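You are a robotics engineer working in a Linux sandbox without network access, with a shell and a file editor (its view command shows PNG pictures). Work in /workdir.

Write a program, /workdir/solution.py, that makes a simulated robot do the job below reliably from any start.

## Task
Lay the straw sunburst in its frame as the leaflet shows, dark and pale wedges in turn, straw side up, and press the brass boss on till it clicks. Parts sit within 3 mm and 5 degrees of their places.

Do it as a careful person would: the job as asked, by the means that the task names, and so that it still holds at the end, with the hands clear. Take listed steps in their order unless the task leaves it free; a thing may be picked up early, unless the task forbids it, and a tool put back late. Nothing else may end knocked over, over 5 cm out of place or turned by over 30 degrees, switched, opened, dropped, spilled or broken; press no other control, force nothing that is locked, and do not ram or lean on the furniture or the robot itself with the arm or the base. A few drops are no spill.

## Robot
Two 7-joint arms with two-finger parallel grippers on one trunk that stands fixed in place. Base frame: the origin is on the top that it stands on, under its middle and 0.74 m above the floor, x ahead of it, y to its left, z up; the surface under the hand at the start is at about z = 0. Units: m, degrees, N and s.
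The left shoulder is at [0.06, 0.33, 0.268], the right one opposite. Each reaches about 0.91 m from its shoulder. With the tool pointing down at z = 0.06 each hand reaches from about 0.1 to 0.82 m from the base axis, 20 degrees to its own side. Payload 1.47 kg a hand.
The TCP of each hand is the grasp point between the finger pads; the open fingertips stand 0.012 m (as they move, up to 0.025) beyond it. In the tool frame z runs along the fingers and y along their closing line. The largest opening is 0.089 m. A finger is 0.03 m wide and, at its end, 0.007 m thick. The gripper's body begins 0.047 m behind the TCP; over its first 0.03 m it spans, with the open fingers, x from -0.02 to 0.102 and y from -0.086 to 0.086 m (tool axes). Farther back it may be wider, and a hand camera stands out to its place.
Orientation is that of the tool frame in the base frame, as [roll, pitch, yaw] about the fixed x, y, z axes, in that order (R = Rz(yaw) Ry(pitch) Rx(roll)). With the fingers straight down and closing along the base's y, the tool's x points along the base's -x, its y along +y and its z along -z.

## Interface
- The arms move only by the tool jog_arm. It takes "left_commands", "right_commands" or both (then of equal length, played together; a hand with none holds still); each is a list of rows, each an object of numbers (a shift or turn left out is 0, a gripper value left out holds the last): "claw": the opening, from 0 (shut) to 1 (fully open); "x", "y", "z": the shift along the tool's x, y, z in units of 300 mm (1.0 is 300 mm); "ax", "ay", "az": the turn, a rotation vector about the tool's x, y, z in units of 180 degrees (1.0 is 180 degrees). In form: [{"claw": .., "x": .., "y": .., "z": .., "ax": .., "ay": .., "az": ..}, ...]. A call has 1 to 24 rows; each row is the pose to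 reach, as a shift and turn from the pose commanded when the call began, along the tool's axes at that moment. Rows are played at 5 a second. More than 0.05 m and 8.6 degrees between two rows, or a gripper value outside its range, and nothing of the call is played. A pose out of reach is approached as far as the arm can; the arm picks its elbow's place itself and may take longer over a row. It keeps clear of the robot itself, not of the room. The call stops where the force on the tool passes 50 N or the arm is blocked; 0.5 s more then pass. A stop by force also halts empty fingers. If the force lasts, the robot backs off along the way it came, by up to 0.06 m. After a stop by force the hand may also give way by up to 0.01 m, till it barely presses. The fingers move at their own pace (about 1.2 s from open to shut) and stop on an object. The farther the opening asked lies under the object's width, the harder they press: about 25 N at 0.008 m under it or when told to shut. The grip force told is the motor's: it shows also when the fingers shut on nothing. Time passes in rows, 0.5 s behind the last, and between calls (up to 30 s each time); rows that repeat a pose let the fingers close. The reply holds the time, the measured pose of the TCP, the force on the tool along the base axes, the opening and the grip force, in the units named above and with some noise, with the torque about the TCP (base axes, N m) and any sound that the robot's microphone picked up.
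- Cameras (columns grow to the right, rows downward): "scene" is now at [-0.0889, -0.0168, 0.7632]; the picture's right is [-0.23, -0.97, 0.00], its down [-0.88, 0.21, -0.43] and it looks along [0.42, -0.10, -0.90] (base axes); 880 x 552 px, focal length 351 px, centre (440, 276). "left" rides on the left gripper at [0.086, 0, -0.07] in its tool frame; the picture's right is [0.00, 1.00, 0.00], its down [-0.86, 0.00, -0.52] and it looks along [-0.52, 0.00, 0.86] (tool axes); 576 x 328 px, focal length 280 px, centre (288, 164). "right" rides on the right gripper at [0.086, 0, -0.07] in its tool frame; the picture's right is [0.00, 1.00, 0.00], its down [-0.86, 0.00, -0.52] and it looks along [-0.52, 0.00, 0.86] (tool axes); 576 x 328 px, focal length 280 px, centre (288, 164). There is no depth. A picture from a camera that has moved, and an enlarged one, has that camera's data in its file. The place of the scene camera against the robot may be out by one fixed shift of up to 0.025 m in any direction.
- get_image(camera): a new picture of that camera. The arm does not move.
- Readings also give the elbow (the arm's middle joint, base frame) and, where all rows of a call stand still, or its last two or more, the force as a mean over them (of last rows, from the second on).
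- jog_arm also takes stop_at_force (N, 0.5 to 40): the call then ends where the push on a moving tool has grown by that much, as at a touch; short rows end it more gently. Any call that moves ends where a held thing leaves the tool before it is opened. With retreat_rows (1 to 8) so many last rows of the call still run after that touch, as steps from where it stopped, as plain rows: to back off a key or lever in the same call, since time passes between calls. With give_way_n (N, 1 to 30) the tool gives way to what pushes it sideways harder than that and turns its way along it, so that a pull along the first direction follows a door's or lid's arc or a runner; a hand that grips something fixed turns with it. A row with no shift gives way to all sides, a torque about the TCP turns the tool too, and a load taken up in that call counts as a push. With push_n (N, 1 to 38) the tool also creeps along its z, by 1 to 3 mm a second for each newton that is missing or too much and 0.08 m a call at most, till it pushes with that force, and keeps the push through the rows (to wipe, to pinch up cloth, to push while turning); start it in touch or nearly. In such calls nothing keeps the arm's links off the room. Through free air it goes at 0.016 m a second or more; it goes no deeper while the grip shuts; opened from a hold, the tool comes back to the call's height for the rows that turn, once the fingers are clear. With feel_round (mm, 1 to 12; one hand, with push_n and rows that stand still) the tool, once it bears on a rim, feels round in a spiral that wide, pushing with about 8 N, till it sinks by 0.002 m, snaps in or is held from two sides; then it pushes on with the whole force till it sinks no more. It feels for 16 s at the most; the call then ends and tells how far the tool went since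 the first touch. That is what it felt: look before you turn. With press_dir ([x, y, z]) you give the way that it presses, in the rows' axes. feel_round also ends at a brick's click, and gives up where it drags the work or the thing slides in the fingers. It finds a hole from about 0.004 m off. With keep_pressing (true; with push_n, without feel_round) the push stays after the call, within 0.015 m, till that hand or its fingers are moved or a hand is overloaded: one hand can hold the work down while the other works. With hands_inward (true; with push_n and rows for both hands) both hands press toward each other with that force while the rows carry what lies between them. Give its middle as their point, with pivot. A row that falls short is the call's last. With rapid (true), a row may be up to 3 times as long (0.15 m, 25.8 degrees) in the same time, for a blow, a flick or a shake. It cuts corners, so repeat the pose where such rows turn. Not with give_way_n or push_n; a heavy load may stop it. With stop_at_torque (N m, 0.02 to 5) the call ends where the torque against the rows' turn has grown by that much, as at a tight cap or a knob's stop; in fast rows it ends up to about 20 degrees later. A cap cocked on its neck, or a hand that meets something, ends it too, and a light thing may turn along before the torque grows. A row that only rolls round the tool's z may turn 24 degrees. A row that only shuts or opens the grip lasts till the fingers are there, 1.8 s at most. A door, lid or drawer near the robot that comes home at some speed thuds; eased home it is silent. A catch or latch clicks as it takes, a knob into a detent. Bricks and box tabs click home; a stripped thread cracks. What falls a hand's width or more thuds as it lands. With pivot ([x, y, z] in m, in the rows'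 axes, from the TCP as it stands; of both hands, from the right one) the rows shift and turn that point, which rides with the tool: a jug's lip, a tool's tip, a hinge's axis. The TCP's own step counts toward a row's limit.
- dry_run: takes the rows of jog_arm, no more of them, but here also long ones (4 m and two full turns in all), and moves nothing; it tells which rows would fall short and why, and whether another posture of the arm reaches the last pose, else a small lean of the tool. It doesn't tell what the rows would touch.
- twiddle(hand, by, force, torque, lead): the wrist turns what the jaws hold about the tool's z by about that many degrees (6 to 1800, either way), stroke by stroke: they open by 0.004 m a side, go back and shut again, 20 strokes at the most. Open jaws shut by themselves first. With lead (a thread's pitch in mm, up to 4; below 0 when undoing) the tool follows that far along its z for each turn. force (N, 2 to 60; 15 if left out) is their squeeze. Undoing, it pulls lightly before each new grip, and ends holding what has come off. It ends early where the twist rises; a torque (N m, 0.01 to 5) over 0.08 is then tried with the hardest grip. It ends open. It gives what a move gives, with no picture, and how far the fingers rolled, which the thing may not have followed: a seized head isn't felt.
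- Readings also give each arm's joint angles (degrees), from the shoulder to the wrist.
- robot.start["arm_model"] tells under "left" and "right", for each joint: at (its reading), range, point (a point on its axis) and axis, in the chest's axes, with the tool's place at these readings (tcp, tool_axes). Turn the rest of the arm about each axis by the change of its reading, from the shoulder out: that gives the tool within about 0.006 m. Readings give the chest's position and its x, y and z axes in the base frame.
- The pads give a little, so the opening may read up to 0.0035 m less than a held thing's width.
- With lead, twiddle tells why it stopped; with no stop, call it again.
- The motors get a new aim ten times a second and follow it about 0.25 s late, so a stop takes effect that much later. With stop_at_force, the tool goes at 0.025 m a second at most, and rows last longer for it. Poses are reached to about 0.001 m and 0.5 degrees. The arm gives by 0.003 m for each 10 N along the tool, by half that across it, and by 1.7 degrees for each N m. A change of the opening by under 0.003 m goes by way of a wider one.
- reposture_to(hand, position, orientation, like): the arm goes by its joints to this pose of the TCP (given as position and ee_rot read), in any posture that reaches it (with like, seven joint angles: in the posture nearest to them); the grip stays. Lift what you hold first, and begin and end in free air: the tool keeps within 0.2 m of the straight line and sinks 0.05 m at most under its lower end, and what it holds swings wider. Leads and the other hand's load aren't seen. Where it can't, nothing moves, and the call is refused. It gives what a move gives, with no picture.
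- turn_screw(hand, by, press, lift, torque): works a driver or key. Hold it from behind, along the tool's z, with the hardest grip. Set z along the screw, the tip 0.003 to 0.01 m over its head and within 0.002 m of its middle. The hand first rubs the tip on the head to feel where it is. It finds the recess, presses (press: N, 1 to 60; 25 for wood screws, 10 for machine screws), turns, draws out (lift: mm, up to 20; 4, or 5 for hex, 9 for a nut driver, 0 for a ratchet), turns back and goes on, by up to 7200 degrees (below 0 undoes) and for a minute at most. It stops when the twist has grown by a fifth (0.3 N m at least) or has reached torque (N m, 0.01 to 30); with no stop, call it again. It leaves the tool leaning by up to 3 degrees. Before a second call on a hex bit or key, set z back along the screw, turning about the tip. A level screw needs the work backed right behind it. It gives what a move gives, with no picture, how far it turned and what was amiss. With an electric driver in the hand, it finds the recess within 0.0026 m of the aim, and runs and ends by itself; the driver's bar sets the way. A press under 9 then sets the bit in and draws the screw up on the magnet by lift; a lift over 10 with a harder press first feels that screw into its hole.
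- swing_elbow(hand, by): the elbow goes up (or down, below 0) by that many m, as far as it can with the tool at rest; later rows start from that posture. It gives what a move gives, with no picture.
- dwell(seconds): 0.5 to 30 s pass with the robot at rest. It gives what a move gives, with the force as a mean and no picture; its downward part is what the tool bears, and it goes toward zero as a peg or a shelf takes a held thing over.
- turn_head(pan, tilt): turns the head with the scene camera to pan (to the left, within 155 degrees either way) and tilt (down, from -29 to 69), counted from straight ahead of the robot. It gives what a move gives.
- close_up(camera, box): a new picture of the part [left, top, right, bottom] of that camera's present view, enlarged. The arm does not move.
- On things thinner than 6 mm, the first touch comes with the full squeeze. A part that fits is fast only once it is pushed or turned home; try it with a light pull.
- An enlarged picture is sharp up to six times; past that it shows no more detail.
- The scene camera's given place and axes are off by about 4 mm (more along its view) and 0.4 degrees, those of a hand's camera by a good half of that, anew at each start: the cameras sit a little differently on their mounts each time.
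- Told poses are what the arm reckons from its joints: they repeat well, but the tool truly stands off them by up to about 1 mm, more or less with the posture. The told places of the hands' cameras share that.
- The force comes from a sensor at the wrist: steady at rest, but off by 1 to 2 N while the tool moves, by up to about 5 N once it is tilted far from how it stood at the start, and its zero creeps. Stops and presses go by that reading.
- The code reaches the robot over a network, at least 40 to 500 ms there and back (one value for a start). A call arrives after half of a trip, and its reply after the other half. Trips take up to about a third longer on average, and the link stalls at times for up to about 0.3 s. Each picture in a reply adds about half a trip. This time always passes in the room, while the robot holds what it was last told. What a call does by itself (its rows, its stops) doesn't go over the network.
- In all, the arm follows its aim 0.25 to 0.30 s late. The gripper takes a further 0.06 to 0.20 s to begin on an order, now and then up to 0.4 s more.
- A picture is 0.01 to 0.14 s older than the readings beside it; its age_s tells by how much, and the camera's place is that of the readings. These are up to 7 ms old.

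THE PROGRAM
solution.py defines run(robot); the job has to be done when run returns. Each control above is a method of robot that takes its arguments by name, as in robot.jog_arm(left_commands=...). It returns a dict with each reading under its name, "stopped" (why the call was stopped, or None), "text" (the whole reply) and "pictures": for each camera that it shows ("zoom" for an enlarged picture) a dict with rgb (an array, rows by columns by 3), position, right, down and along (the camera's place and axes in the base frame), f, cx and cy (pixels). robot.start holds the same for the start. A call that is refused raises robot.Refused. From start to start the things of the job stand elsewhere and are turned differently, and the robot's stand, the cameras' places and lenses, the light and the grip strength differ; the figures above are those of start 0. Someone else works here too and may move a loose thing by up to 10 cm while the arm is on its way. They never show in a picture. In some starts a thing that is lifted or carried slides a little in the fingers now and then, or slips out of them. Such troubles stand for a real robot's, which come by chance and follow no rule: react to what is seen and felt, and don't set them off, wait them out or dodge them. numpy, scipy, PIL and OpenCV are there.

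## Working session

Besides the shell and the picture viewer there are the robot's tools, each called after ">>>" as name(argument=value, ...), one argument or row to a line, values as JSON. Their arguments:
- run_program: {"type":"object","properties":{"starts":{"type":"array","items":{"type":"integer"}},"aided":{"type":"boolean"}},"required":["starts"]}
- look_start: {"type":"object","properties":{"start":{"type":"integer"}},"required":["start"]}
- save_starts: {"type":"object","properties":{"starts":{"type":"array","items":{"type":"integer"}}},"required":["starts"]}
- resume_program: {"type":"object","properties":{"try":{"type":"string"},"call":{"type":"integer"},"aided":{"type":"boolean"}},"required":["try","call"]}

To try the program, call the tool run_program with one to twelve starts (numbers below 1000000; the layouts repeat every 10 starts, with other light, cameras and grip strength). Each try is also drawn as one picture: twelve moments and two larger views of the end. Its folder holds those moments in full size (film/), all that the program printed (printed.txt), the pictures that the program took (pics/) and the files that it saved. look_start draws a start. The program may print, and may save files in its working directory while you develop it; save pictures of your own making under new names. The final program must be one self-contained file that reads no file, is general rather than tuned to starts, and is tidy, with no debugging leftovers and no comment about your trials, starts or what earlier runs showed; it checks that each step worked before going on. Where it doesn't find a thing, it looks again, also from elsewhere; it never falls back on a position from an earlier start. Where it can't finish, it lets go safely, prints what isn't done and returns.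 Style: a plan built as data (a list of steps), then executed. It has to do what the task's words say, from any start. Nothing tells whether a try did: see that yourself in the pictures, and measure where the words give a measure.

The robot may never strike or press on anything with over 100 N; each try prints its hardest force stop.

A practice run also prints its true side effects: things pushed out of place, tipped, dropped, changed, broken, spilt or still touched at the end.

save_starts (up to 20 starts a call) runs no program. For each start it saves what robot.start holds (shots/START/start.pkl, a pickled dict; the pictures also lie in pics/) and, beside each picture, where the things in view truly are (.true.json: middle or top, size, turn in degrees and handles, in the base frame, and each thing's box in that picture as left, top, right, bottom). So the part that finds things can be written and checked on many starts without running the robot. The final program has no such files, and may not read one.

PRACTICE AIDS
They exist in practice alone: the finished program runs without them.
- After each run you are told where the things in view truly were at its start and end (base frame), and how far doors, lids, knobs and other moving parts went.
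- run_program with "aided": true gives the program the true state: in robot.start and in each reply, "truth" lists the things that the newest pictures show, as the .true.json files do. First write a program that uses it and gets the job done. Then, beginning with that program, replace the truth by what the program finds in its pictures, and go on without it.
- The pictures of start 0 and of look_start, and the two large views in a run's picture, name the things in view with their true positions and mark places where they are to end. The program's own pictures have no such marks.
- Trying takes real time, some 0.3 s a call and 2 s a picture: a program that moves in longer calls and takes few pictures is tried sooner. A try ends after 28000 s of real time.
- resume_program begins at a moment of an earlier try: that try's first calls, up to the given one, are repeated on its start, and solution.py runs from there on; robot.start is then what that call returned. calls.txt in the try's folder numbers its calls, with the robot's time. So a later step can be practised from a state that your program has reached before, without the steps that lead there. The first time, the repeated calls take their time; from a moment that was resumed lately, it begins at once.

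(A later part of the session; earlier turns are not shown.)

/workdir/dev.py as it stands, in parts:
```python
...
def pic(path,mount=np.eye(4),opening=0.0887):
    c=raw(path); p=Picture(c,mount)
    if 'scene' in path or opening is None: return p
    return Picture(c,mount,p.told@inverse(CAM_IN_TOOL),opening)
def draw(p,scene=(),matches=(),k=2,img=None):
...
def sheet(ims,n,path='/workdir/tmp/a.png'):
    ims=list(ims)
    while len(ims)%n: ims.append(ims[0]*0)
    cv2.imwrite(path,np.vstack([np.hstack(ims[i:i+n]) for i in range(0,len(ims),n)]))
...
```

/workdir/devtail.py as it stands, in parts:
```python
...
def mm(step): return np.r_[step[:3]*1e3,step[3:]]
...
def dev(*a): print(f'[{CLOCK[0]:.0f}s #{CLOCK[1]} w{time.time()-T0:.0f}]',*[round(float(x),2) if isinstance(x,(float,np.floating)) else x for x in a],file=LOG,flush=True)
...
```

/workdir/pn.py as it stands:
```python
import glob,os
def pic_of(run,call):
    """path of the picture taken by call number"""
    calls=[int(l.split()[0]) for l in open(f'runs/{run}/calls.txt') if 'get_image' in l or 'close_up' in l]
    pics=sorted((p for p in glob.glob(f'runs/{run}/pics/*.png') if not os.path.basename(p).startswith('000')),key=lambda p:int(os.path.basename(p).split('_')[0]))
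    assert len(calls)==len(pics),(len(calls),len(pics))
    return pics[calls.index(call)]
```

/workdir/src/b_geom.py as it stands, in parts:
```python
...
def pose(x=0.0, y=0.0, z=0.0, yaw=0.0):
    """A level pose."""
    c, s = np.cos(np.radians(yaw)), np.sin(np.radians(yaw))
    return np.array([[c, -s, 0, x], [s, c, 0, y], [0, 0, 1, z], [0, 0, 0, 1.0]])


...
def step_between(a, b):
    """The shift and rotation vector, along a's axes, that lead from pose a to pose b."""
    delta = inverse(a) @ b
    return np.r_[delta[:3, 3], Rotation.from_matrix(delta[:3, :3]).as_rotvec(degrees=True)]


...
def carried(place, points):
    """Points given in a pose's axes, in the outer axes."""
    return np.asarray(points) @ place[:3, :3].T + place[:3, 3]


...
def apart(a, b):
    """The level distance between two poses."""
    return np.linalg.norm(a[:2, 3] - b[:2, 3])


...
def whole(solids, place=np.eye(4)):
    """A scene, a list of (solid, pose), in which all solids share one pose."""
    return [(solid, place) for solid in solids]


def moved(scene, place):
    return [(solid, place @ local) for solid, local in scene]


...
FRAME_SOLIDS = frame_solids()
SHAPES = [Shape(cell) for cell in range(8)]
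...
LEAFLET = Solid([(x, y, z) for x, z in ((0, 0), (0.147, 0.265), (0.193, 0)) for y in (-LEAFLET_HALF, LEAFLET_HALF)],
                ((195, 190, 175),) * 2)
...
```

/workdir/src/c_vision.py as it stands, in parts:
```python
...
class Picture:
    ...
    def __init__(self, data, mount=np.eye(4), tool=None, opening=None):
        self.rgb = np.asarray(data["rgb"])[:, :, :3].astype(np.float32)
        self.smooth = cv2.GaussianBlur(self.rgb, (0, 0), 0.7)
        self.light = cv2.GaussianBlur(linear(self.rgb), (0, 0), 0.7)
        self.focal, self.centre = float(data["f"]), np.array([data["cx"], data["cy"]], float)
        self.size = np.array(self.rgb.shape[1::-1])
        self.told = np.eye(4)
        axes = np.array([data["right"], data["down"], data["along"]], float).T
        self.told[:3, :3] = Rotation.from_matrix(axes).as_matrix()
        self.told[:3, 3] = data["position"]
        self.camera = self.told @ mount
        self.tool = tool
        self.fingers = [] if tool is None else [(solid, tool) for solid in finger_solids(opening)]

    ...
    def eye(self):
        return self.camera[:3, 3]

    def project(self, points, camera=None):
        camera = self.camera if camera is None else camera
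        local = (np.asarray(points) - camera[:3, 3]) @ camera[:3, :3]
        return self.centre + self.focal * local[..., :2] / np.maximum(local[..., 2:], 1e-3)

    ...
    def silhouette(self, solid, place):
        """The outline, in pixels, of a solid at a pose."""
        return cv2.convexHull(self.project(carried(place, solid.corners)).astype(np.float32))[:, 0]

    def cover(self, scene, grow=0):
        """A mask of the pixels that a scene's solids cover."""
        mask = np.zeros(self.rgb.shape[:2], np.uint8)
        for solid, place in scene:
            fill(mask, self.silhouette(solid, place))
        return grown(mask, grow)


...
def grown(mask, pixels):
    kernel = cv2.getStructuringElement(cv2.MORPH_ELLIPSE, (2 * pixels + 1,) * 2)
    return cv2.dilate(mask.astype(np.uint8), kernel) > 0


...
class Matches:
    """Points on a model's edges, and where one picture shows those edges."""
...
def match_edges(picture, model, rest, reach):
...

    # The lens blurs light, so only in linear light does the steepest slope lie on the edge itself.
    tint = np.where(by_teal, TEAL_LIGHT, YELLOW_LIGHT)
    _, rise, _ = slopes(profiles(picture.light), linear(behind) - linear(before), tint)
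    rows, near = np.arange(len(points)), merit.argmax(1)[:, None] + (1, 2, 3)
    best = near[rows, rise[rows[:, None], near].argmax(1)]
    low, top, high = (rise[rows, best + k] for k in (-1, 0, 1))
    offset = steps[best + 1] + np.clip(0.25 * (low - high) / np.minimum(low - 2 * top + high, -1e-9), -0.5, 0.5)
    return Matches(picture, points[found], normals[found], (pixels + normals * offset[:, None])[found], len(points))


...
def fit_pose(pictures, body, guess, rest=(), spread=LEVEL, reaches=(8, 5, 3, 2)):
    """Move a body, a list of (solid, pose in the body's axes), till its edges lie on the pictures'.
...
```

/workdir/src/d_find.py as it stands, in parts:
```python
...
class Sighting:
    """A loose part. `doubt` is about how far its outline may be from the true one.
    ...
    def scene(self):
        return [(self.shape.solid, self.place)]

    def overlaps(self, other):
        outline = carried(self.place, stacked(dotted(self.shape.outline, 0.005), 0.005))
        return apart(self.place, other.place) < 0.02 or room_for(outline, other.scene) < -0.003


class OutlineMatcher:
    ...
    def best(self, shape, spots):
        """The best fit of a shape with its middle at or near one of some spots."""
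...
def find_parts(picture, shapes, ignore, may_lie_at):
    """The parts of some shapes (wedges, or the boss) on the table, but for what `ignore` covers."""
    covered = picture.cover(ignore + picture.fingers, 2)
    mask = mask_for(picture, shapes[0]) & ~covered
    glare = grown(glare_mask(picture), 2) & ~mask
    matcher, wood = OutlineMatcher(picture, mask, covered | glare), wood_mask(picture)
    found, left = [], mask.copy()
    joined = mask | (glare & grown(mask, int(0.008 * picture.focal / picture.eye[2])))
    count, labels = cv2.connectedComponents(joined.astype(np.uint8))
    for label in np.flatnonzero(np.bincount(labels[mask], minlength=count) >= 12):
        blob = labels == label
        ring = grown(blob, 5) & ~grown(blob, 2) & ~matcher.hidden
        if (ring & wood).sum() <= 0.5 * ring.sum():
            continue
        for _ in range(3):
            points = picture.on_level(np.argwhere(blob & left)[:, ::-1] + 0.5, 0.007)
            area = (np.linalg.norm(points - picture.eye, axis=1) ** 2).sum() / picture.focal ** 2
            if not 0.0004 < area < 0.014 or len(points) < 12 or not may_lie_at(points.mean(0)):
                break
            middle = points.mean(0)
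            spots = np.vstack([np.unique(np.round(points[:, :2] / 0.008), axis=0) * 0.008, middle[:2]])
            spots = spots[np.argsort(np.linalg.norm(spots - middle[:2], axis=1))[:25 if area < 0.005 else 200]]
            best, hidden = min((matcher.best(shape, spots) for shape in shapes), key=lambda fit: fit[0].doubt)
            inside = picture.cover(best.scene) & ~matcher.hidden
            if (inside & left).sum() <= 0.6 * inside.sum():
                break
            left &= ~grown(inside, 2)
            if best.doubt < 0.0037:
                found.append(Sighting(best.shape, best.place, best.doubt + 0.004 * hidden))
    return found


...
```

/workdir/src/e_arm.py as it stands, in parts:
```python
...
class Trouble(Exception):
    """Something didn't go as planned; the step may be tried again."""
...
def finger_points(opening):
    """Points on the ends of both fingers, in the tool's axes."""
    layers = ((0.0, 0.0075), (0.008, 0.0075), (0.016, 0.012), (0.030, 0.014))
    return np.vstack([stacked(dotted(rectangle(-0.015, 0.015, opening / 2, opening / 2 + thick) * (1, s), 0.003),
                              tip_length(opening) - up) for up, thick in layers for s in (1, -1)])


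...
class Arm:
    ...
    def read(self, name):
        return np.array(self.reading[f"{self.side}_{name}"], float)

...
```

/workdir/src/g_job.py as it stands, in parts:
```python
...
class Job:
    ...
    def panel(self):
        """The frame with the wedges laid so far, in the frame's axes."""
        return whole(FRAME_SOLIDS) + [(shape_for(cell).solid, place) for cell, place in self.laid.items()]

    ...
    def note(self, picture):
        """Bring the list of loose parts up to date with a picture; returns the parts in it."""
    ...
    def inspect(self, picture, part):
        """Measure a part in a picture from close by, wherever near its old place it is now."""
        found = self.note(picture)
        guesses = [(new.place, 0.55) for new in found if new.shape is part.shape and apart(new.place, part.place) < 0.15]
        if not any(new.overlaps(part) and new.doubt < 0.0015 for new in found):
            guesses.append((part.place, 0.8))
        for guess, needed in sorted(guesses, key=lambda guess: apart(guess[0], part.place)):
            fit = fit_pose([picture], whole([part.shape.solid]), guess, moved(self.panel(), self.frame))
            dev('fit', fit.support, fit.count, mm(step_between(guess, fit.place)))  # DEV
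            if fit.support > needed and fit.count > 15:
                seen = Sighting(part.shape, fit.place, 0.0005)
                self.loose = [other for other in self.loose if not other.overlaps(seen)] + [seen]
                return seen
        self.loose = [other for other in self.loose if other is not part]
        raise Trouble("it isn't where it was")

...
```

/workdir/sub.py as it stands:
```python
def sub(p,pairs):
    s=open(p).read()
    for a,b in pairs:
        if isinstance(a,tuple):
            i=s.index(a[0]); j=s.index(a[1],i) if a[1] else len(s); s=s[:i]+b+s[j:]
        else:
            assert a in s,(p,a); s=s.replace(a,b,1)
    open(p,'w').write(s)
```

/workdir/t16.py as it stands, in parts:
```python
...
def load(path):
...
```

>>> resume_program(
  try="018_start10",
  call=35,
  aided=true,
)

```text
start 10: the program ran to its end; ended at 426 s after 188 calls; force stops 0; side effects: none; picture: runs/020_start10/film.png
truly, at the start (base frame, m): thin dark wedge middle [0.468, 0.401, 0.005], turned -178.0 degrees; thick pale wedge middle [0.199, -0.431, 0.009], turned -15.0 degrees; thin dark wedge middle [0.428, -0.459, 0.005], turned -161.0 degrees; thick pale wedge middle [0.41, 0.067, 0.009], turned 180.0 degrees; thick pale wedge middle [0.208, 0.318, 0.009], turned 62.0 degrees; thin dark wedge middle [0.527, 0.174, 0.005], turned -153.0 degrees; thick pale wedge middle [0.487, -0.601, 0.009], turned 75.0 degrees; thin dark wedge middle [0.459, -0.278, 0.005], turned -101.0 degrees; thick pale wedge middle [0.391, 0.274, 0.009], turned 178.0 degrees; thin dark wedge middle [0.159, 0.15, 0.005], turned -6.0 degrees; thick pale wedge middle [0.314, -0.381, 0.009], turned 86.0 degrees; thin dark wedge middle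 [0.418, 0.166, 0.005], turned -96.0 degrees; thick pale wedge middle [0.11, -0.625, 0.009], turned 175.0 degrees; thin dark wedge middle [0.061, -0.167, 0.005], turned 140.0 degrees; thick pale wedge middle [0.219, 0.042, 0.009], turned -50.0 degrees; brass boss middle [0.45, -0.005, 0.009], turned -142.0 degrees
truly, at the end (base frame, m): thin dark wedge middle [0.468, 0.401, 0.005], turned -178.0 degrees; thick pale wedge middle [0.199, -0.431, 0.009], turned -15.0 degrees; thick pale wedge middle [0.41, 0.067, 0.009], turned 180.0 degrees; thick pale wedge middle [0.208, 0.318, 0.009], turned 62.0 degrees; thin dark wedge middle [0.527, 0.174, 0.005], turned -153.0 degrees; thick pale wedge middle [0.487, -0.601, 0.009], turned 75.0 degrees; thin dark wedge middle [0.459, -0.278, 0.005], turned -101.0 degrees; thick pale wedge middle [0.391, 0.274, 0.009], turned 178.0 degrees; thin dark wedge middle [0.159, 0.15, 0.005], turned -6.0 degrees; thick pale wedge middle [0.314, -0.381, 0.009], turned 86.0 degrees; thin dark wedge middle [0.418, 0.166, 0.005], turned -96.0 degrees; thin dark wedge middle [0.061, -0.167, 0.005], turned 140.0 degrees; thick pale wedge middle [0.219, 0.042, 0.009], turned -50.0 degrees; brass boss middle [0.45, -0.005, 0.009], turned -142.0 degrees; caddy collar middle [0.25, 0.83, 0.005], turned -90.0 degrees; canister lid middle [0.23, 0.665, 0.006], turned 0.0 degrees
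outer op 0.04 d 6 up 0.6 off 0.1 [-1.1 -0.1  1. ] [0.   0.04 0.  ] True
outer op 0.04 d 7.5 up 7.5 off -0.2 [ 0.1 -0.3  0.3] [0.06 0.01 0.  ] True
outer op 0.04 d 9 up 7.9 off -0.2 [ 0.4 -0.1  0.4] [0.02 0.05 0.01] True
outer op 0.04 d 11 up 7.4 off -0.0 [0.1 0.2 0.4] [-0.02  0.01 -0.01] True
outer op 0.04 d 13 up 7.8 off 0.2 [0.2 0.1 0.2] [-0.01  0.02  0.  ] True
outer op 0.04 d 15 up 17.3 off 0.1 [ 0.4 -0.1  0. ] [0.02 0.04 0.01] False
outer op 0.04 d 17 up 17.0 off -0.1 [-0.1 -0.1  0.1] [ 0.02 -0.01  0.  ] False
outer op 0.04 d 19 up 16.7 off 0.2 [ 0.3 -0.2  0.1] [0.04 0.03 0.01] False
outer op 0.04 d 21 up 16.9 off 0.1 [ 0.1 -0.2  0. ] [0.04 0.01 0.  ] False
outer op 0.04 d 24 up 16.2 off -0.0 [ 0.1 -0.2  0.1] [0.04 0.02 0.  ] False
outer op 0.02 d 6 up 0.3 off 0.3 [-0.2 -0.1  0.2] [0.02 0.02 0.01] True
outer op 0.02 d 7.5 up 7.5 off -0.5 [0.3 0.1 0.5] [0.02 0.03 0.  ] True
outer op 0.02 d 9 up 7.5 off 0.3 [ 0.1 -1.5  3.4] [-0.01 -0.06 -0.01] True
outer op 0.02 d 11 up 7.8 off 0.3 [0.1 0.1 0.1] [-0.03  0.01  0.  ] True
outer op 0.02 d 13 up 7.3 off -0.1 [ 0.3 -0.2  0.2] [0.04 0.04 0.01] True
outer op 0.02 d 15 up 17.1 off -0.4 [ 0.1 -0.2  0. ] [0.03 0.01 0.01] False
outer op 0.02 d 17 up 17.0 off 0.2 [ 0.2 -0.1  0.1] [0.02 0.02 0.01] False
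outer op 0.02 d 19 up 16.7 off 0.3 [-0.1 -0.2  0. ] [ 0.03 -0.01  0.01] False
outer op 0.02 d 21 up 16.9 off -0.5 [0.1 0.  0.2] [0.01 0.01 0.01] False
outer op 0.02 d 24 up 16.4 off 0.8 [ 0.  -0.1  0.1] [0.02 0.   0.  ] False
side 0 d 13 up -0.5 off -0.3 [-0.2  0.3  1.6] [-0.01 -0.01 -0.01] True
side 0 d 14.5 up -0.5 off 0.4 [-0.3 -0.1  0.7] [ 0.01 -0.01  0.  ] True
side 0 d 16 up 16.8 off -0.1 [ 0.1 -0.2  0.1] [0.03 0.03 0.01] False
side 0 d 17.5 up 16.7 off -0.5 [ 0.1 -0.1  0. ] [0.02 0.01 0.01] False
side 0 d 19 up 17.3 off -0.3 [ 0.1 -0.3  0.3] [ 0.06  0.01 -0.01] False
side 0 d 21 up 17.2 off 0.2 [ 0.1 -0.1 -0.1] [0.01 0.01 0.01] False
side 180 d 13 up -0.3 off -0.2 [ 0.2 -0.2  0.6] [ 0.06 -0.02  0.01] True
side 180 d 14.5 up -0.0 off -0.2 [-0.4 -0.1  0.7] [ 0.   -0.03  0.  ] True
side 180 d 16 up 16.7 off 0.1 [ 0.  -0.1  0.3] [ 0.02 -0.01  0.  ] False
side 180 d 17.5 up 16.3 off 0.9 [ 0.1 -0.2  0. ] [0.04 0.   0.01] False
side 180 d 19 up 16.4 off 0.3 [ 0.1 -0.2  0.2] [ 0.05  0.   -0.01] False
side 180 d 21 up 17.2 off -0.7 [ 0.  -0.3  0.4] [ 0.05 -0.01  0.01] False
```

```bash
cd /workdir && cat runs/020*/printed.txt | cut -c1-150
```

```text
outer op 0.04 d 6 up 0.6 off 0.1 [-1.1 -0.1  1. ] [0.   0.04 0.  ] True
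outer op 0.04 d 7.5 up 7.5 off -0.2 [ 0.1 -0.3  0.3] [0.06 0.01 0.  ] True
outer op 0.04 d 9 up 7.9 off -0.2 [ 0.4 -0.1  0.4] [0.02 0.05 0.01] True
outer op 0.04 d 11 up 7.4 off -0.0 [0.1 0.2 0.4] [-0.02  0.01 -0.01] True
outer op 0.04 d 13 up 7.8 off 0.2 [0.2 0.1 0.2] [-0.01  0.02  0.  ] True
outer op 0.04 d 15 up 17.3 off 0.1 [ 0.4 -0.1  0. ] [0.02 0.04 0.01] False
outer op 0.04 d 17 up 17.0 off -0.1 [-0.1 -0.1  0.1] [ 0.02 -0.01  0.  ] False
outer op 0.04 d 19 up 16.7 off 0.2 [ 0.3 -0.2  0.1] [0.04 0.03 0.01] False
outer op 0.04 d 21 up 16.9 off 0.1 [ 0.1 -0.2  0. ] [0.04 0.01 0.  ] False
outer op 0.04 d 24 up 16.2 off -0.0 [ 0.1 -0.2  0.1] [0.04 0.02 0.  ] False
outer op 0.02 d 6 up 0.3 off 0.3 [-0.2 -0.1  0.2] [0.02 0.02 0.01] True
outer op 0.02 d 7.5 up 7.5 off -0.5 [0.3 0.1 0.5] [0.02 0.03 0.  ] True
outer op 0.02 d 9 up 7.5 off 0.3 [ 0.1 -1.5  3.4] [-0.01 -0.06 -0.01] True
outer op 0.02 d 11 up 7.8 off 0.3 [0.1 0.1 0.1] [-0.03  0.01  0.  ] True
outer op 0.02 d 13 up 7.3 off -0.1 [ 0.3 -0.2  0.2] [0.04 0.04 0.01] True
outer op 0.02 d 15 up 17.1 off -0.4 [ 0.1 -0.2  0. ] [0.03 0.01 0.01] False
outer op 0.02 d 17 up 17.0 off 0.2 [ 0.2 -0.1  0.1] [0.02 0.02 0.01] False
outer op 0.02 d 19 up 16.7 off 0.3 [-0.1 -0.2  0. ] [ 0.03 -0.01  0.01] False
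outer op 0.02 d 21 up 16.9 off -0.5 [0.1 0.  0.2] [0.01 0.01 0.01] False
outer op 0.02 d 24 up 16.4 off 0.8 [ 0.  -0.1  0.1] [0.02 0.   0.  ] False
side 0 d 13 up -0.5 off -0.3 [-0.2  0.3  1.6] [-0.01 -0.01 -0.01] True
side 0 d 14.5 up -0.5 off 0.4 [-0.3 -0.1  0.7] [ 0.01 -0.01  0.  ] True
side 0 d 16 up 16.8 off -0.1 [ 0.1 -0.2  0.1] [0.03 0.03 0.01] False
side 0 d 17.5 up 16.7 off -0.5 [ 0.1 -0.1  0. ] [0.02 0.01 0.01] False
side 0 d 19 up 17.3 off -0.3 [ 0.1 -0.3  0.3] [ 0.06  0.01 -0.01] False
side 0 d 21 up 17.2 off 0.2 [ 0.1 -0.1 -0.1] [0.01 0.01 0.01] False
side 180 d 13 up -0.3 off -0.2 [ 0.2 -0.2  0.6] [ 0.06 -0.02  0.01] True
side 180 d 14.5 up -0.0 off -0.2 [-0.4 -0.1  0.7] [ 0.   -0.03  0.  ] True
side 180 d 16 up 16.7 off 0.1 [ 0.  -0.1  0.3] [ 0.02 -0.01  0.  ] False
side 180 d 17.5 up 16.3 off 0.9 [ 0.1 -0.2  0. ] [0.04 0.   0.01] False
side 180 d 19 up 16.4 off 0.3 [ 0.1 -0.2  0.2] [ 0.05  0.   -0.01] False
side 180 d 21 up 17.2 off -0.7 [ 0.  -0.3  0.4] [ 0.05 -0.01  0.01] False
```

```bash
cd /workdir && python - <<'E'
from sub import sub
sub('src/e_arm.py',[("layers = ((0.0, 0.0075), (0.008, 0.0075), (0.016, 0.012), (0.030, 0.014))","layers = ((0.0, 0.0072), (0.0075, 0.0072), (0.0075, 0.0145), (0.016, 0.0145), (0.030, 0.0145))")])
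E
for s in 5 9 10; do grep -n -B7 "isn't where" runs/018_start$s/log.txt | grep -v "choices\|chosen\|frame \[" | cut -c1-260; echo; done; grep -n "619,-387\|boss(" runs/018_start6/log.txt | cut -c1-200 | head -20
```

```text
4-[85s #34 w130] stock 17 found 5(226,-650,0,38;1.5) 0(625,-556,0,104;5.6) 7(433,-569,0,161;2.5) 6(202,-522,0,169;1.4) 2(513,-461,0,16;1.9) 1(244,-416,0,90;2.4) 7(475,-369,0,4;3.2) 4(138,-151,0,112;3.6) 0(192,-35,0,-105;5.7)
5-[85s #35 w132] stock 17 found 5(541,287,0,-154;4.1) 2(260,328,0,47;2.4) 1(203,62,0,-176;2.9)
6-[85s #35 w132] ===== 1
7-[85s #35 w132] part dark wedge 1 [ 455.92 -368.57    0.      0.      0.      1.5 ] 2.37
10-[93s #39 w141] stock 17 found 6(512,-464,0,17;2.4) 3(462,-371,0,2;0.8) 7(440,-576,0,159;4.2) 1(234,-415,0,92;4.9) 0(236,-649,0,-94;4.8)
11:[93s #39 w141] TROUBLE it isn't where it was
--
192-[418s #256 w751] off seat 9 [0.65 0.28 0.  ]
193-[418s #256 w751] ===== 3
194-[418s #256 w751] part dark wedge 3 [343.75 207.25   0.     0.     0.     8.  ] 2.24
197-[424s #259 w760] stock 11 found 7(355,205,0,4;2.9) 2(250,311,0,46;3.2) 7(232,64,0,-179;3.9) 0(190,-47,0,-110;3.4)
198-[424s #259 w760] fit 0.79 115 [-3.92 -0.01 -0.    0.   -0.   -0.69]
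199:[424s #259 w760] TROUBLE it isn't where it was
200-[430s #262 w770] stock 11 found 0(631,-563,0,-31;3.0) 2(520,-458,0,16;2.6) 6(445,25,0,-148;2.6) 4(452,148,0,-112;2.6) 3(344,207,0,8;2.3) 5(216,58,0,-176;1.7) 2(260,320,0,46;2.6) 0(190,-47,0,-104;2.9) 4(136,-155,0,113;3.5) boss(491,-111,0,-3;3.8)
201-[430s #262 w770] part dark wedge 3 [344.   207.25   0.     0.     0.     8.  ] 2.25
204-[437s #266 w780] stock 11 found 7(356,205,0,3;2.9) 2(250,312,0,45;3.4) 1(232,60,0,-179;4.1) 0(190,-47,0,-111;3.6)
205-[437s #266 w780] fit 0.77 112 [-4.02 -0.13 -0.    0.   -0.   -0.94]
206:[437s #266 w780] TROUBLE it isn't where it was
207-[443s #269 w791] stock 11 found 0(631,-563,0,-31;3.1) 2(524,-456,0,16;2.7) 6(445,25,0,-148;2.9) 4(452,147,0,-111;2.5) 3(344,207,0,8;2.3) 5(216,58,0,-176;1.7) 2(260,321,0,46;2.6) 0(190,-48,0,-104;2.8) 4(136,-155,0,114;3.4) boss(492,-111,0,13;3.8)
208-[443s #269 w791] part dark wedge 3 [344.   207.25   0.     0.     0.     8.  ] 2.25
211-[451s #273 w801] stock 11 found 7(356,203,0,9;2.9) 2(251,313,0,46;3.6) 1(232,60,0,-178;4.1) 0(189,-49,0,-112;3.9)
212-[451s #273 w801] fit 0.75 109 [-4.19  0.28 -0.    0.   -0.   -0.71]
213:[451s #273 w801] TROUBLE it isn't where it was

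57-[213s #118 w338] off seat 13 [0.41 0.22 0.  ]
58-[213s #118 w338] ===== 11
59-[213s #118 w338] part dark wedge 3 [361.75 200.75   0.     0.     0.     6.75] 2.39
62-[225s #124 w358] stock 14 found 2(413,68,0,176;4.3) 7(370,197,0,7;2.9) 7(289,307,0,10;1.7) 7(330,-17,0,-20;3.9) 0(233,-34,0,-106;2.4)
63-[225s #124 w358] fit 0.48 67 [-2.18  0.03  0.    0.    0.    0.1 ]
64:[225s #124 w358] TROUBLE it isn't where it was

282-[866s #475 w1490] off seat 4 [0.24 0.07 0.  ]
283-[866s #475 w1490] ===== 6
284-[866s #475 w1490] part pale wedge 6 [220.5  35.5   0.    0.    0.  -50. ] 3.41
287-[881s #481 w1513] stock 4 found 0(386,81,0,-132;5.4) 2(223,38,0,-49;3.4) 6(229,359,0,-93;5.3)
288-[881s #481 w1513] fit 0.63 69 [ 0.78 -0.33  0.    0.   -0.    0.17]
289:[881s #481 w1513] TROUBLE it isn't where it was

3:[81s #33 w123] stock 15 found 5(540,-674,0,176;2.6) 4(554,222,0,-6;1.9) 2(518,-534,0,-101;2.1) 7(507,135,0,-11;2.4) 5(482,-340,0,41;2.7) 2(414,-21,0,-159;2.7) 6(377,-471,0,-170;2.9) 3(358,74,0,2;1.8
151:[351s #217 w662] stock 11 found 5(539,-674,0,176;2.6) 4(555,222,0,-6;2.0) 2(517,-533,0,-101;2.1) 5(482,-341,0,40;2.7) 2(414,-21,0,-159;2.7) 6(372,-472,0,-170;2.8) 2(245,302,0,12;2.9) 0(217,-185,0,
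155:[364s #226 w687] stock 11 found 5(546,-673,0,176;3.9) 2(516,-533,0,-101;1.2) 4(334,-612,0,10;1.1) 6(378,-472,0,-170;1.1) 7(483,-338,0,36;3.4) 0(179,-460,0,-73;1.9) boss(492,-180,0,-2;2.6)
157:[370s #232 w700] stock 11 found 2(516,-536,0,-101;1.0) 7(468,-355,0,43;1.8) 6(320,-608,0,-151;2.5) 6(376,-471,0,-170;2.6) 7(382,-25,0,102;6.0) 0(178,-459,0,-76;1.5) 1(231,-199,0,166;5.4) boss(492,
159:[379s #238 w714] stock 11 found 2(422,-17,0,-158;3.9) 3(476,-350,0,40;2.2) 6(389,-470,0,24;5.3) 0(217,-186,0,-81;2.5) 6(362,-622,0,-92;5.7) 7(181,-468,0,-72;3.9) boss(493,-178,0,-4;0.9)
164:[431s #265 w790] stock 12 found 2(418,-19,0,-159;2.6) 7(619,-387,0,-61;6.0) 3(475,-349,0,41;1.7) 6(387,-471,0,24;5.1) 0(218,-185,0,-83;2.8) 0(356,-606,0,-95;4.2) 0(174,-455,0,137;4.4) boss(493,-17
338:[755s #492 w1348] stock 8 found 4(334,-612,0,10;3.9) 6(377,-471,0,-170;0.6) boss(486,-184,0,-4;4.4)
476:[918s #630 w1685] stock 5 found 6(423,-13,0,-158;0.6) boss(494,-181,0,-4;3.7)
541:[1103s #741 w1966] stock 2 found boss(492,-178,0,-1;1.3)
```

```bash
cd /workdir && export OMP_NUM_THREADS=1 && sed -n 213,228p runs/018_start5/log.txt | cut -c1-240; cat > t21.py <<'E'
exec(open('dev.py').read())
from pn import pic_of
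ims=[]
for run,call in [('018_start5',259),('018_start5',39),('018_start9',124),('018_start10',481),('018_start6',265),('018_start6',226)]:
    st=pickle.load(open(f'runs/{run}/state_04.pkl','rb')); path=pic_of(run,call); side=int('left' in path); p=pic(path,st['arms'][side][0])
    fixed=[(LEAFLET,st['leaflet'])]+whole(FRAME_SOLIDS,st['frame'])
    found=find_parts(p,SHAPES,fixed,lambda q:True)
    im=draw(p,[s.scene[0] for s in found],k=1.5)
    m=cv2.resize(p.cover(fixed).astype(np.uint8),im.shape[1::-1]); im[(m>0)&~(cv2.erode(m,np.ones((3,3)))>0)]=(0,255,255)
    ims.append(im)
sheet(ims,2)
E
python t21.py
```

```text
[451s #273 w801] TROUBLE it isn't where it was
[457s #276 w811] stock 11 found 0(632,-564,0,-33;3.1) 2(520,-458,0,16;2.5) 6(446,26,0,-148;2.6) 4(452,147,0,-111;2.5) 3(339,206,0,7;2.2) 5(216,58,0,-176;1.7) 2(261,321,0,46;2.5) 0(190,-48,0,-104;2.9) 4(136,-155,0,113;3.5) boss(492,-111,0,-2
[457s #276 w811] part dark wedge 3 [338.75 206.     0.     0.     0.     6.75] 2.23
[457s #276 w811] choices left lay 20
[461s #278 w816] chosen lay 0.0 (0, 0) grip [-15.    -1.27 -29.  ] open 12.0 twist -32.03
[464s #280 w822] stock 11 found 3(340,207,0,6;1.6) 2(250,310,0,47;3.1) 7(229,63,0,-178;3.7) 0(190,-50,0,-109;3.0)
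[464s #280 w822] fit 0.79 115 [ 1.15  0.77 -0.   -0.   -0.    0.75]
[464s #280 w822] fit 0.81 118 [ 0.32  0.41 -0.   -0.   -0.    0.94]
[464s #280 w822] choices left lay 20
[464s #281 w823] chosen lay 0.0 (0, 0) grip [-15.    -1.27 -29.  ] open 12.0 twist -32.51
[475s #287 w836] gripped 32.77 32.8 [-0.04 -0.65 -0.2   0.   -0.   -0.26] [  6.2  -7.3  20.5 165.1   6.9  21.9  27.8]
[480s #290 w845] held 0.93 185 [ 0.24  0.38  0.04  0.    0.03 -0.49] tilt 0.32 op 32.8
[480s #290 w846] frame 0.88 576 [ 0.14 -0.44 -0.65  0.04  0.02  0.03]
[484s #293 w855] held 0.9 166 [-0.19  0.06  0.01  0.   -0.04  0.16] tilt 0.32 op 32.8
[484s #293 w856] frame 0.86 503 [ 0.3  -0.58 -0.6   0.06  0.04 -0.01]
[493s #297 w868] down -0.82 -0.3 [-0.03 -0.63 -2.18 -0.05  0.37 -0.07] [ 32.5  32.5  23.5 109.1 -19.4  42.2 135.2]
```

View /workdir/tmp/a.png

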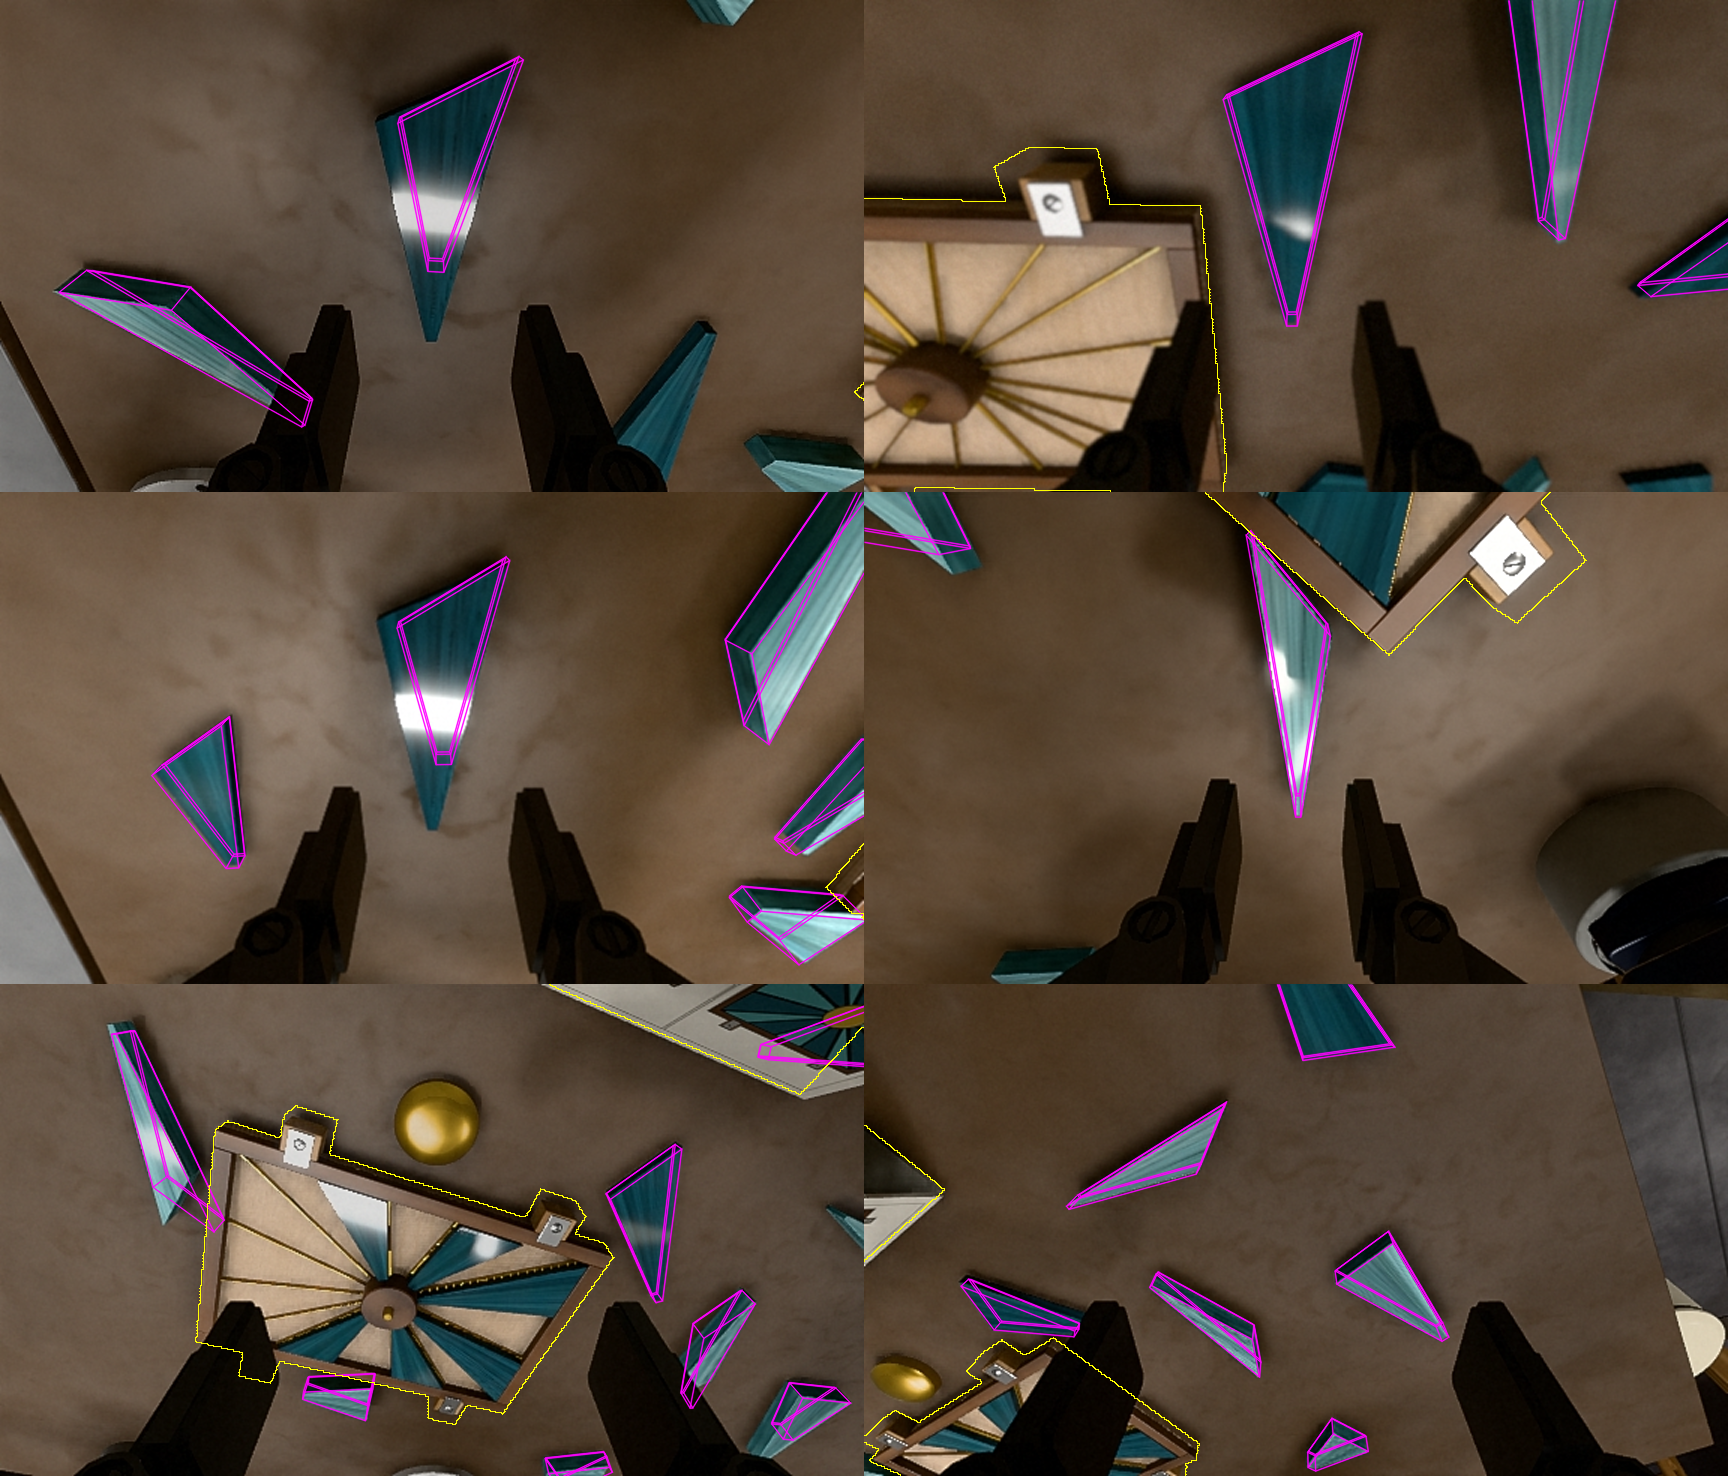

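```bash
cd /workdir && export OMP_NUM_THREADS=1 && timeout 250 python t2.py > tmp/t2_before.txt 2>&1; python - <<'E'
from sub import sub
sub('src/c_vision.py',[
('''        """The outline, in pixels, of a solid at a pose."""
        return cv2.convexHull(self.project(carried(place, solid.corners)).astype(np.float32))[:, 0]
''','''        """The outline, in pixels, of what lies in front of the camera of a solid at a pose."""
        edges = carried(place, solid.edges)
        points = np.vstack([carried(place, solid.corners), *np.linspace(edges[:, 0], edges[:, 1], 30)])
        ahead = points[(points - self.eye) @ self.camera[:3, 2] > 0.02]
        return cv2.convexHull(np.float32(self.project(ahead)))[:, 0] if len(ahead) else np.full((3, 2), -9.0)
'''),
("""        self.focal, self.centre""","""        self.blown = grown(self.smooth.min(2) > 205, 3)
        self.focal, self.centre"""),
("""    return Matches(picture, points[found], normals[found], (pixels + normals * offset[:, None])[found], len(points))
""","""    sought = found | ~picture.blown[tuple(pixels.astype(int).T[::-1])]
    return Matches(picture, points[found], normals[found], (pixels + normals * offset[:, None])[found], sought.sum())
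"""),
])
sub('src/d_find.py',[
("""    found, left = [], mask.copy()
    joined = mask | (glare & grown(mask, int(0.008 * picture.focal / picture.eye[2])))
    count, labels = cv2.connectedComponents(joined.astype(np.uint8))
""","""    found, left = [], mask | (glare & ~covered & grown(mask, int(0.015 * picture.focal / picture.eye[2])))
    count, labels = cv2.connectedComponents(left.astype(np.uint8))
"""),
("""            inside = picture.cover(best.scene) & ~matcher.hidden
""","""            inside = picture.cover(best.scene) & ~covered
"""),
])
sub('src/g_job.py',[
(("        found = self.note(picture)\n        guesses","        self.loose = [other for other in self.loose if other is not part]\n        raise Trouble(\"it isn't where"),
'''        found, panel = self.note(picture), moved(self.panel(), self.frame)
        guesses = [new for new in found if new.shape is part.shape and apart(new.place, part.place) < 0.15]
        for guess in sorted(guesses, key=lambda guess: apart(guess.place, part.place)) + [part]:
            fit = fit_pose([picture], whole([part.shape.solid]), guess.place, panel)
            rivals = [fit_pose([picture], whole([new.shape.solid]), new.place, panel).support + 0.1
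                      for new in found if new.shape is not part.shape and new.overlaps(guess)]
            dev('fit', fit.support, fit.count, mm(step_between(guess.place, fit.place)), rivals)  # DEV
            if fit.support > max([0.7 if guess is part else 0.55] + rivals) and fit.count > 15:
                seen = Sighting(part.shape, fit.place, 0.0005)
                self.loose = [other for other in self.loose if not other.overlaps(seen)] + [seen]
                return seen
'''),
])
E
timeout 250 python t2.py > tmp/t2_after.txt 2>&1; python t21.py; paste -d'\n' tmp/t2_before.txt tmp/t2_after.txt | cut -c1-170; cat t2.py
```

```text
0 scene 1.0 good [1.4 1.7 1.7 2.  2.1 2.2 2.2 2.5 2.5 2.6 2.6 2.8 3.  4.4] bad [(5.2, [0.22, -0.43])] boss [(2.1, [0.44, -0.0])]
0 scene 1.1 good [1.4 1.7 1.7 2.  2.1 2.2 2.2 2.5 2.5 2.6 2.6 2.8 3.  4.4] bad [] boss [(2.1, [0.44, -0.0])]
0 left 0.3 good [1.3 1.4 1.4 1.5 2. ] bad [] boss [(2.3, [0.45, -0.01])]
0 left 0.4 good [1.3 1.4 1.4 1.5 2. ] bad [] boss [(2.3, [0.45, -0.01])]
0 right 0.5 good [1.2 1.3 1.4 3.2 4.9] bad [(6.0, [0.46, -0.45]), (5.2, [0.51, 0.41])] boss [(1.5, [0.45, -0.01])]
0 right 0.5 good [1.2 1.3 1.4 3.2 4.9] bad [(6.0, [0.46, -0.45]), (5.2, [0.51, 0.41])] boss [(1.5, [0.45, -0.01])]
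1 scene 1.1 good [1.3 1.4 1.4 1.4 1.5 1.5 1.6 1.7 1.7 1.7 2.  2.1 2.1 2.2 2.9] bad [] boss [(2.1, [0.47, -0.23])]
1 scene 1.1 good [1.3 1.4 1.4 1.4 1.5 1.5 1.6 1.7 1.7 1.7 2.  2.1 2.1 2.2 2.9] bad [] boss [(2.1, [0.47, -0.23])]
1 left 0.4 good [1.1 1.2 1.5 1.6 3.5 3.7] bad [(5.2, [0.43, 0.79])] boss []
1 left 0.4 good [1.1 1.2 1.5 1.6 3.5 3.7] bad [(5.2, [0.43, 0.79])] boss []
1 right 0.4 good [1.  1.  1.5 2.1 4.2] bad [] boss [(1.6, [0.46, -0.24])]
1 right 0.4 good [1.  1.  1.5 2.1 4.2] bad [] boss [(1.6, [0.46, -0.24])]
2 scene 1.2 good [1.4 1.4 1.5 1.6 1.6 1.6 1.7 1.8 1.8 1.8 1.9 2.  2.1 2.1 2.2 2.5] bad [] boss [(1.8, [0.53, -0.15])]
2 scene 1.2 good [1.4 1.4 1.5 1.6 1.6 1.6 1.7 1.8 1.8 1.8 1.9 2.  2.1 2.1 2.2 2.5] bad [] boss [(1.8, [0.53, -0.15])]
2 left 0.3 good [1.2 1.2 1.5] bad [] boss []
2 left 0.3 good [1.2 1.2 1.5] bad [] boss []
2 right 0.5 good [1.2 1.8 2.  2.  2.  2.3 4. ] bad [] boss [(1.3, [0.53, -0.15])]
2 right 0.6 good [1.2 1.8 2.  2.  2.1 2.3 4. ] bad [] boss [(1.3, [0.53, -0.15])]
3 scene 1.1 good [1.3 1.5 1.7 1.9 1.9 1.9 1.9 2.3 2.3 2.4 2.5 2.6 2.7 3.1 4. ] bad [] boss [(2.0, [0.49, -0.25])]
3 scene 1.0 good [1.3 1.5 1.7 1.9 1.9 1.9 1.9 2.3 2.3 2.4 2.5 2.7 2.8 3.1 4. ] bad [] boss [(2.0, [0.49, -0.25])]
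3 left 0.3 good [1.1 1.1 1.5 1.8] bad [] boss []
3 left 0.3 good [1.1 1.1 1.5 1.8] bad [] boss []
3 right 0.7 good [1.7 2.  2.1 2.2 2.8 3. ] bad [] boss [(1.6, [0.48, -0.25])]
3 right 0.7 good [1.7 2.  2.1 2.2 2.8 3. ] bad [] boss [(1.6, [0.48, -0.25])]
4 scene 1.1 good [1.1 1.4 1.5 1.7 1.9 2.  2.  2.1 2.1 2.2 2.2 2.4 3.1 4. ] bad [] boss [(1.9, [0.52, -0.15])]
4 scene 1.1 good [1.1 1.4 1.5 1.7 1.9 2.  2.  2.1 2.2 2.2 2.2 2.4 3.1 3.9] bad [] boss [(1.9, [0.52, -0.15]), (6.1, [0.38, 0.72])]
4 left 0.3 good [2.6 2.8 3.3 4.5] bad [] boss []
4 left 0.3 good [2.6 2.8 3.3 4.5] bad [] boss []
4 right 0.8 good [1.1 1.5 1.8 1.8 1.9 2.1 3.5 3.7 3.9] bad [(6.2, [0.41, -0.39])] boss [(1.6, [0.52, -0.14])]
4 right 0.8 good [1.1 1.5 1.8 1.8 1.9 2.1 3.7 3.7 3.9] bad [(6.2, [0.41, -0.39])] boss [(1.6, [0.52, -0.14])]
5 scene 1.0 good [1.9 2.2 2.4 2.5 2.5 2.5 2.6 2.6 2.6 2.7 2.9 3. ] bad [] boss [(2.7, [0.5, -0.11])]
5 scene 1.0 good [1.9 2.2 2.4 2.5 2.5 2.5 2.6 2.6 2.6 2.7 2.9 3. ] bad [] boss [(2.7, [0.5, -0.11])]
5 left 0.4 good [0.9 1.  1.4 1.4 1.8] bad [(4.5, [0.46, 0.75])] boss [(2.4, [0.49, -0.11])]
5 left 0.4 good [0.9 1.  1.4 1.4 1.8] bad [(4.5, [0.46, 0.75])] boss [(2.4, [0.49, -0.11])]
5 right 0.3 good [1.8 1.9 2.2] bad [] boss [(1.1, [0.5, -0.11])]
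5 right 0.3 good [1.8 1.9 2.2] bad [] boss [(1.1, [0.5, -0.11])]
6 scene 1.0 good [1.2 1.4 1.5 1.6 1.6 1.7 1.9 1.9 1.9 2.  2.  2.2 2.4] bad [(2.5, [0.56, -0.68])] boss [(2.0, [0.49, -0.18])]
6 scene 1.0 good [1.2 1.4 1.5 1.6 1.6 1.7 1.9 1.9 1.9 2.  2.  2.2 2.4] bad [(2.5, [0.56, -0.68])] boss [(2.0, [0.49, -0.18])]
6 left 0.4 good [0.9 1.  1.2 2.9 3.8] bad [(5.1, [0.48, 0.73])] boss []
6 left 0.5 good [0.9 1.  1.2 2.9 3.7] bad [(5.1, [0.48, 0.73])] boss []
6 right 0.6 good [1.2 1.4 1.9 2.  2.1 2.2] bad [(5.3, [0.53, -0.5])] boss [(1.3, [0.49, -0.18])]
6 right 0.7 good [1.2 1.4 1.9 2.  2.1 2.2] bad [] boss [(1.3, [0.49, -0.18])]
7 scene 1.1 good [1.4 1.7 1.8 1.9 1.9 2.  2.2 2.3 2.4 2.5 2.6 2.9 2.9 3.3] bad [] boss [(2.6, [0.48, -0.2])]
7 scene 1.1 good [1.4 1.7 1.8 1.9 1.9 2.  2.2 2.3 2.4 2.5 2.6 2.9 2.9 3.3] bad [] boss [(2.6, [0.48, -0.2])]
7 left 0.3 good [1.1 1.3 2.3] bad [] boss []
7 left 0.3 good [1.1 1.3 2.3] bad [] boss []
7 right 0.5 good [1.2 2.2 2.4 3.9 4.  4.4 4.7] bad [] boss [(1.2, [0.48, -0.2])]
7 right 0.5 good [1.2 2.2 2.4 3.9 4.  4.4 4.7] bad [] boss [(1.2, [0.48, -0.2])]
8 scene 0.9 good [1.5 1.6 1.6 2.  2.  2.2 2.2 2.3 2.4 2.7 2.7] bad [] boss [(2.3, [0.49, -0.21])]
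8 scene 0.9 good [1.5 1.6 1.6 2.  2.  2.2 2.2 2.3 2.4 2.7 2.7] bad [] boss [(2.3, [0.49, -0.21])]
8 left 0.1 good [1.4] bad [] boss []
8 left 0.2 good [1.3] bad [] boss []
8 right 0.3 good [1.  1.6 1.9 4.1] bad [] boss [(1.0, [0.49, -0.21])]
8 right 0.3 good [1.  1.6 1.9 4.1] bad [] boss [(1.0, [0.49, -0.21])]
9 scene 1.1 good [1.9 1.9 2.4 2.5 2.5 2.8 2.8 2.9 2.9 3.7 4.  4.4 6. ] bad [(2.5, [0.44, -0.36])] boss [(2.1, [0.55, 0.07])]
9 scene 1.2 good [1.9 1.9 2.4 2.5 2.5 2.6 2.8 2.8 2.9 3.7 4.1 4.4] bad [(2.5, [0.44, -0.36])] boss [(2.1, [0.55, 0.07])]
9 left 0.4 good [1.5 1.9 3.5 4.3] bad [] boss [(2.5, [0.55, 0.07])]
9 left 0.4 good [1.5 1.9 3.5 4.3] bad [] boss [(2.5, [0.55, 0.07])]
9 right 0.3 good [2.4 2.8 3.6 3.7] bad [(5.5, [0.57, -0.53])] boss [(1.7, [0.55, 0.07])]
9 right 0.4 good [2.4 2.8 3.6 3.7] bad [(5.5, [0.57, -0.53])] boss [(1.7, [0.55, 0.07])]
from dev import *
def kind(sh): return {0:.062,1:.088,2:.128,3:.129,4:.107,5:.129,6:.128,7:.088}[SHAPES.index(sh)]
def lv(p): return p[0]>-.12 and min(np.hypot(p[0]-.06,p[1]-.33),np.hypot(p[0]-.06,p[1]+.33))<.8
for s in range(10):
    truth=[t for c in ('scene','left','right') for t in json.load(open(f'shots/{s}/pics/000_{c}.true.json'))['things']]
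    for c in ('scene','left','right'):
        p=pic(f'shots/{s}/pics/000_{c}.png'); t=time.time()
        if c=='scene':
            fr=find_frame(p,.03)
            if fr is not None: p.camera=raised(p.camera,-fr[2,3])
            lf=find_leaflet(p); ign=[(LEAFLET,lf)] if lf is not None else []
        t=time.time()
        F=find_parts(p,SHAPES,ign,lv); B=find_parts(p,[BOSS],ign,lv); dt=time.time()-t
        good=[];bad=[]
        for f in F:
            mid=carried(f.place,np.r_[(f.shape.outline.max(0)+f.shape.outline.min(0))/2,0])
            tr=min(truth,key=lambda t:np.linalg.norm(t['centre'][:2]-mid[:2])); d=np.linalg.norm(tr['centre'][:2]-mid[:2])
            ok=d<.04 and tr['size'][0]==kind(f.shape) and abs(wrapped(tr['yaw']-yaw_of(f.place)))<12
            (good if ok else bad).append(round(f.doubt*1e3,1) if ok else (round(f.doubt*1e3,1),mid[:2].round(2).tolist()))
        print(s,c,round(dt,1),'good',np.sort(good),'bad',[(float(a),b) for a,b in bad],'boss',[(round(float(b.doubt)*1e3,1),b.place[:2,3].round(2).tolist()) for b in B])
```

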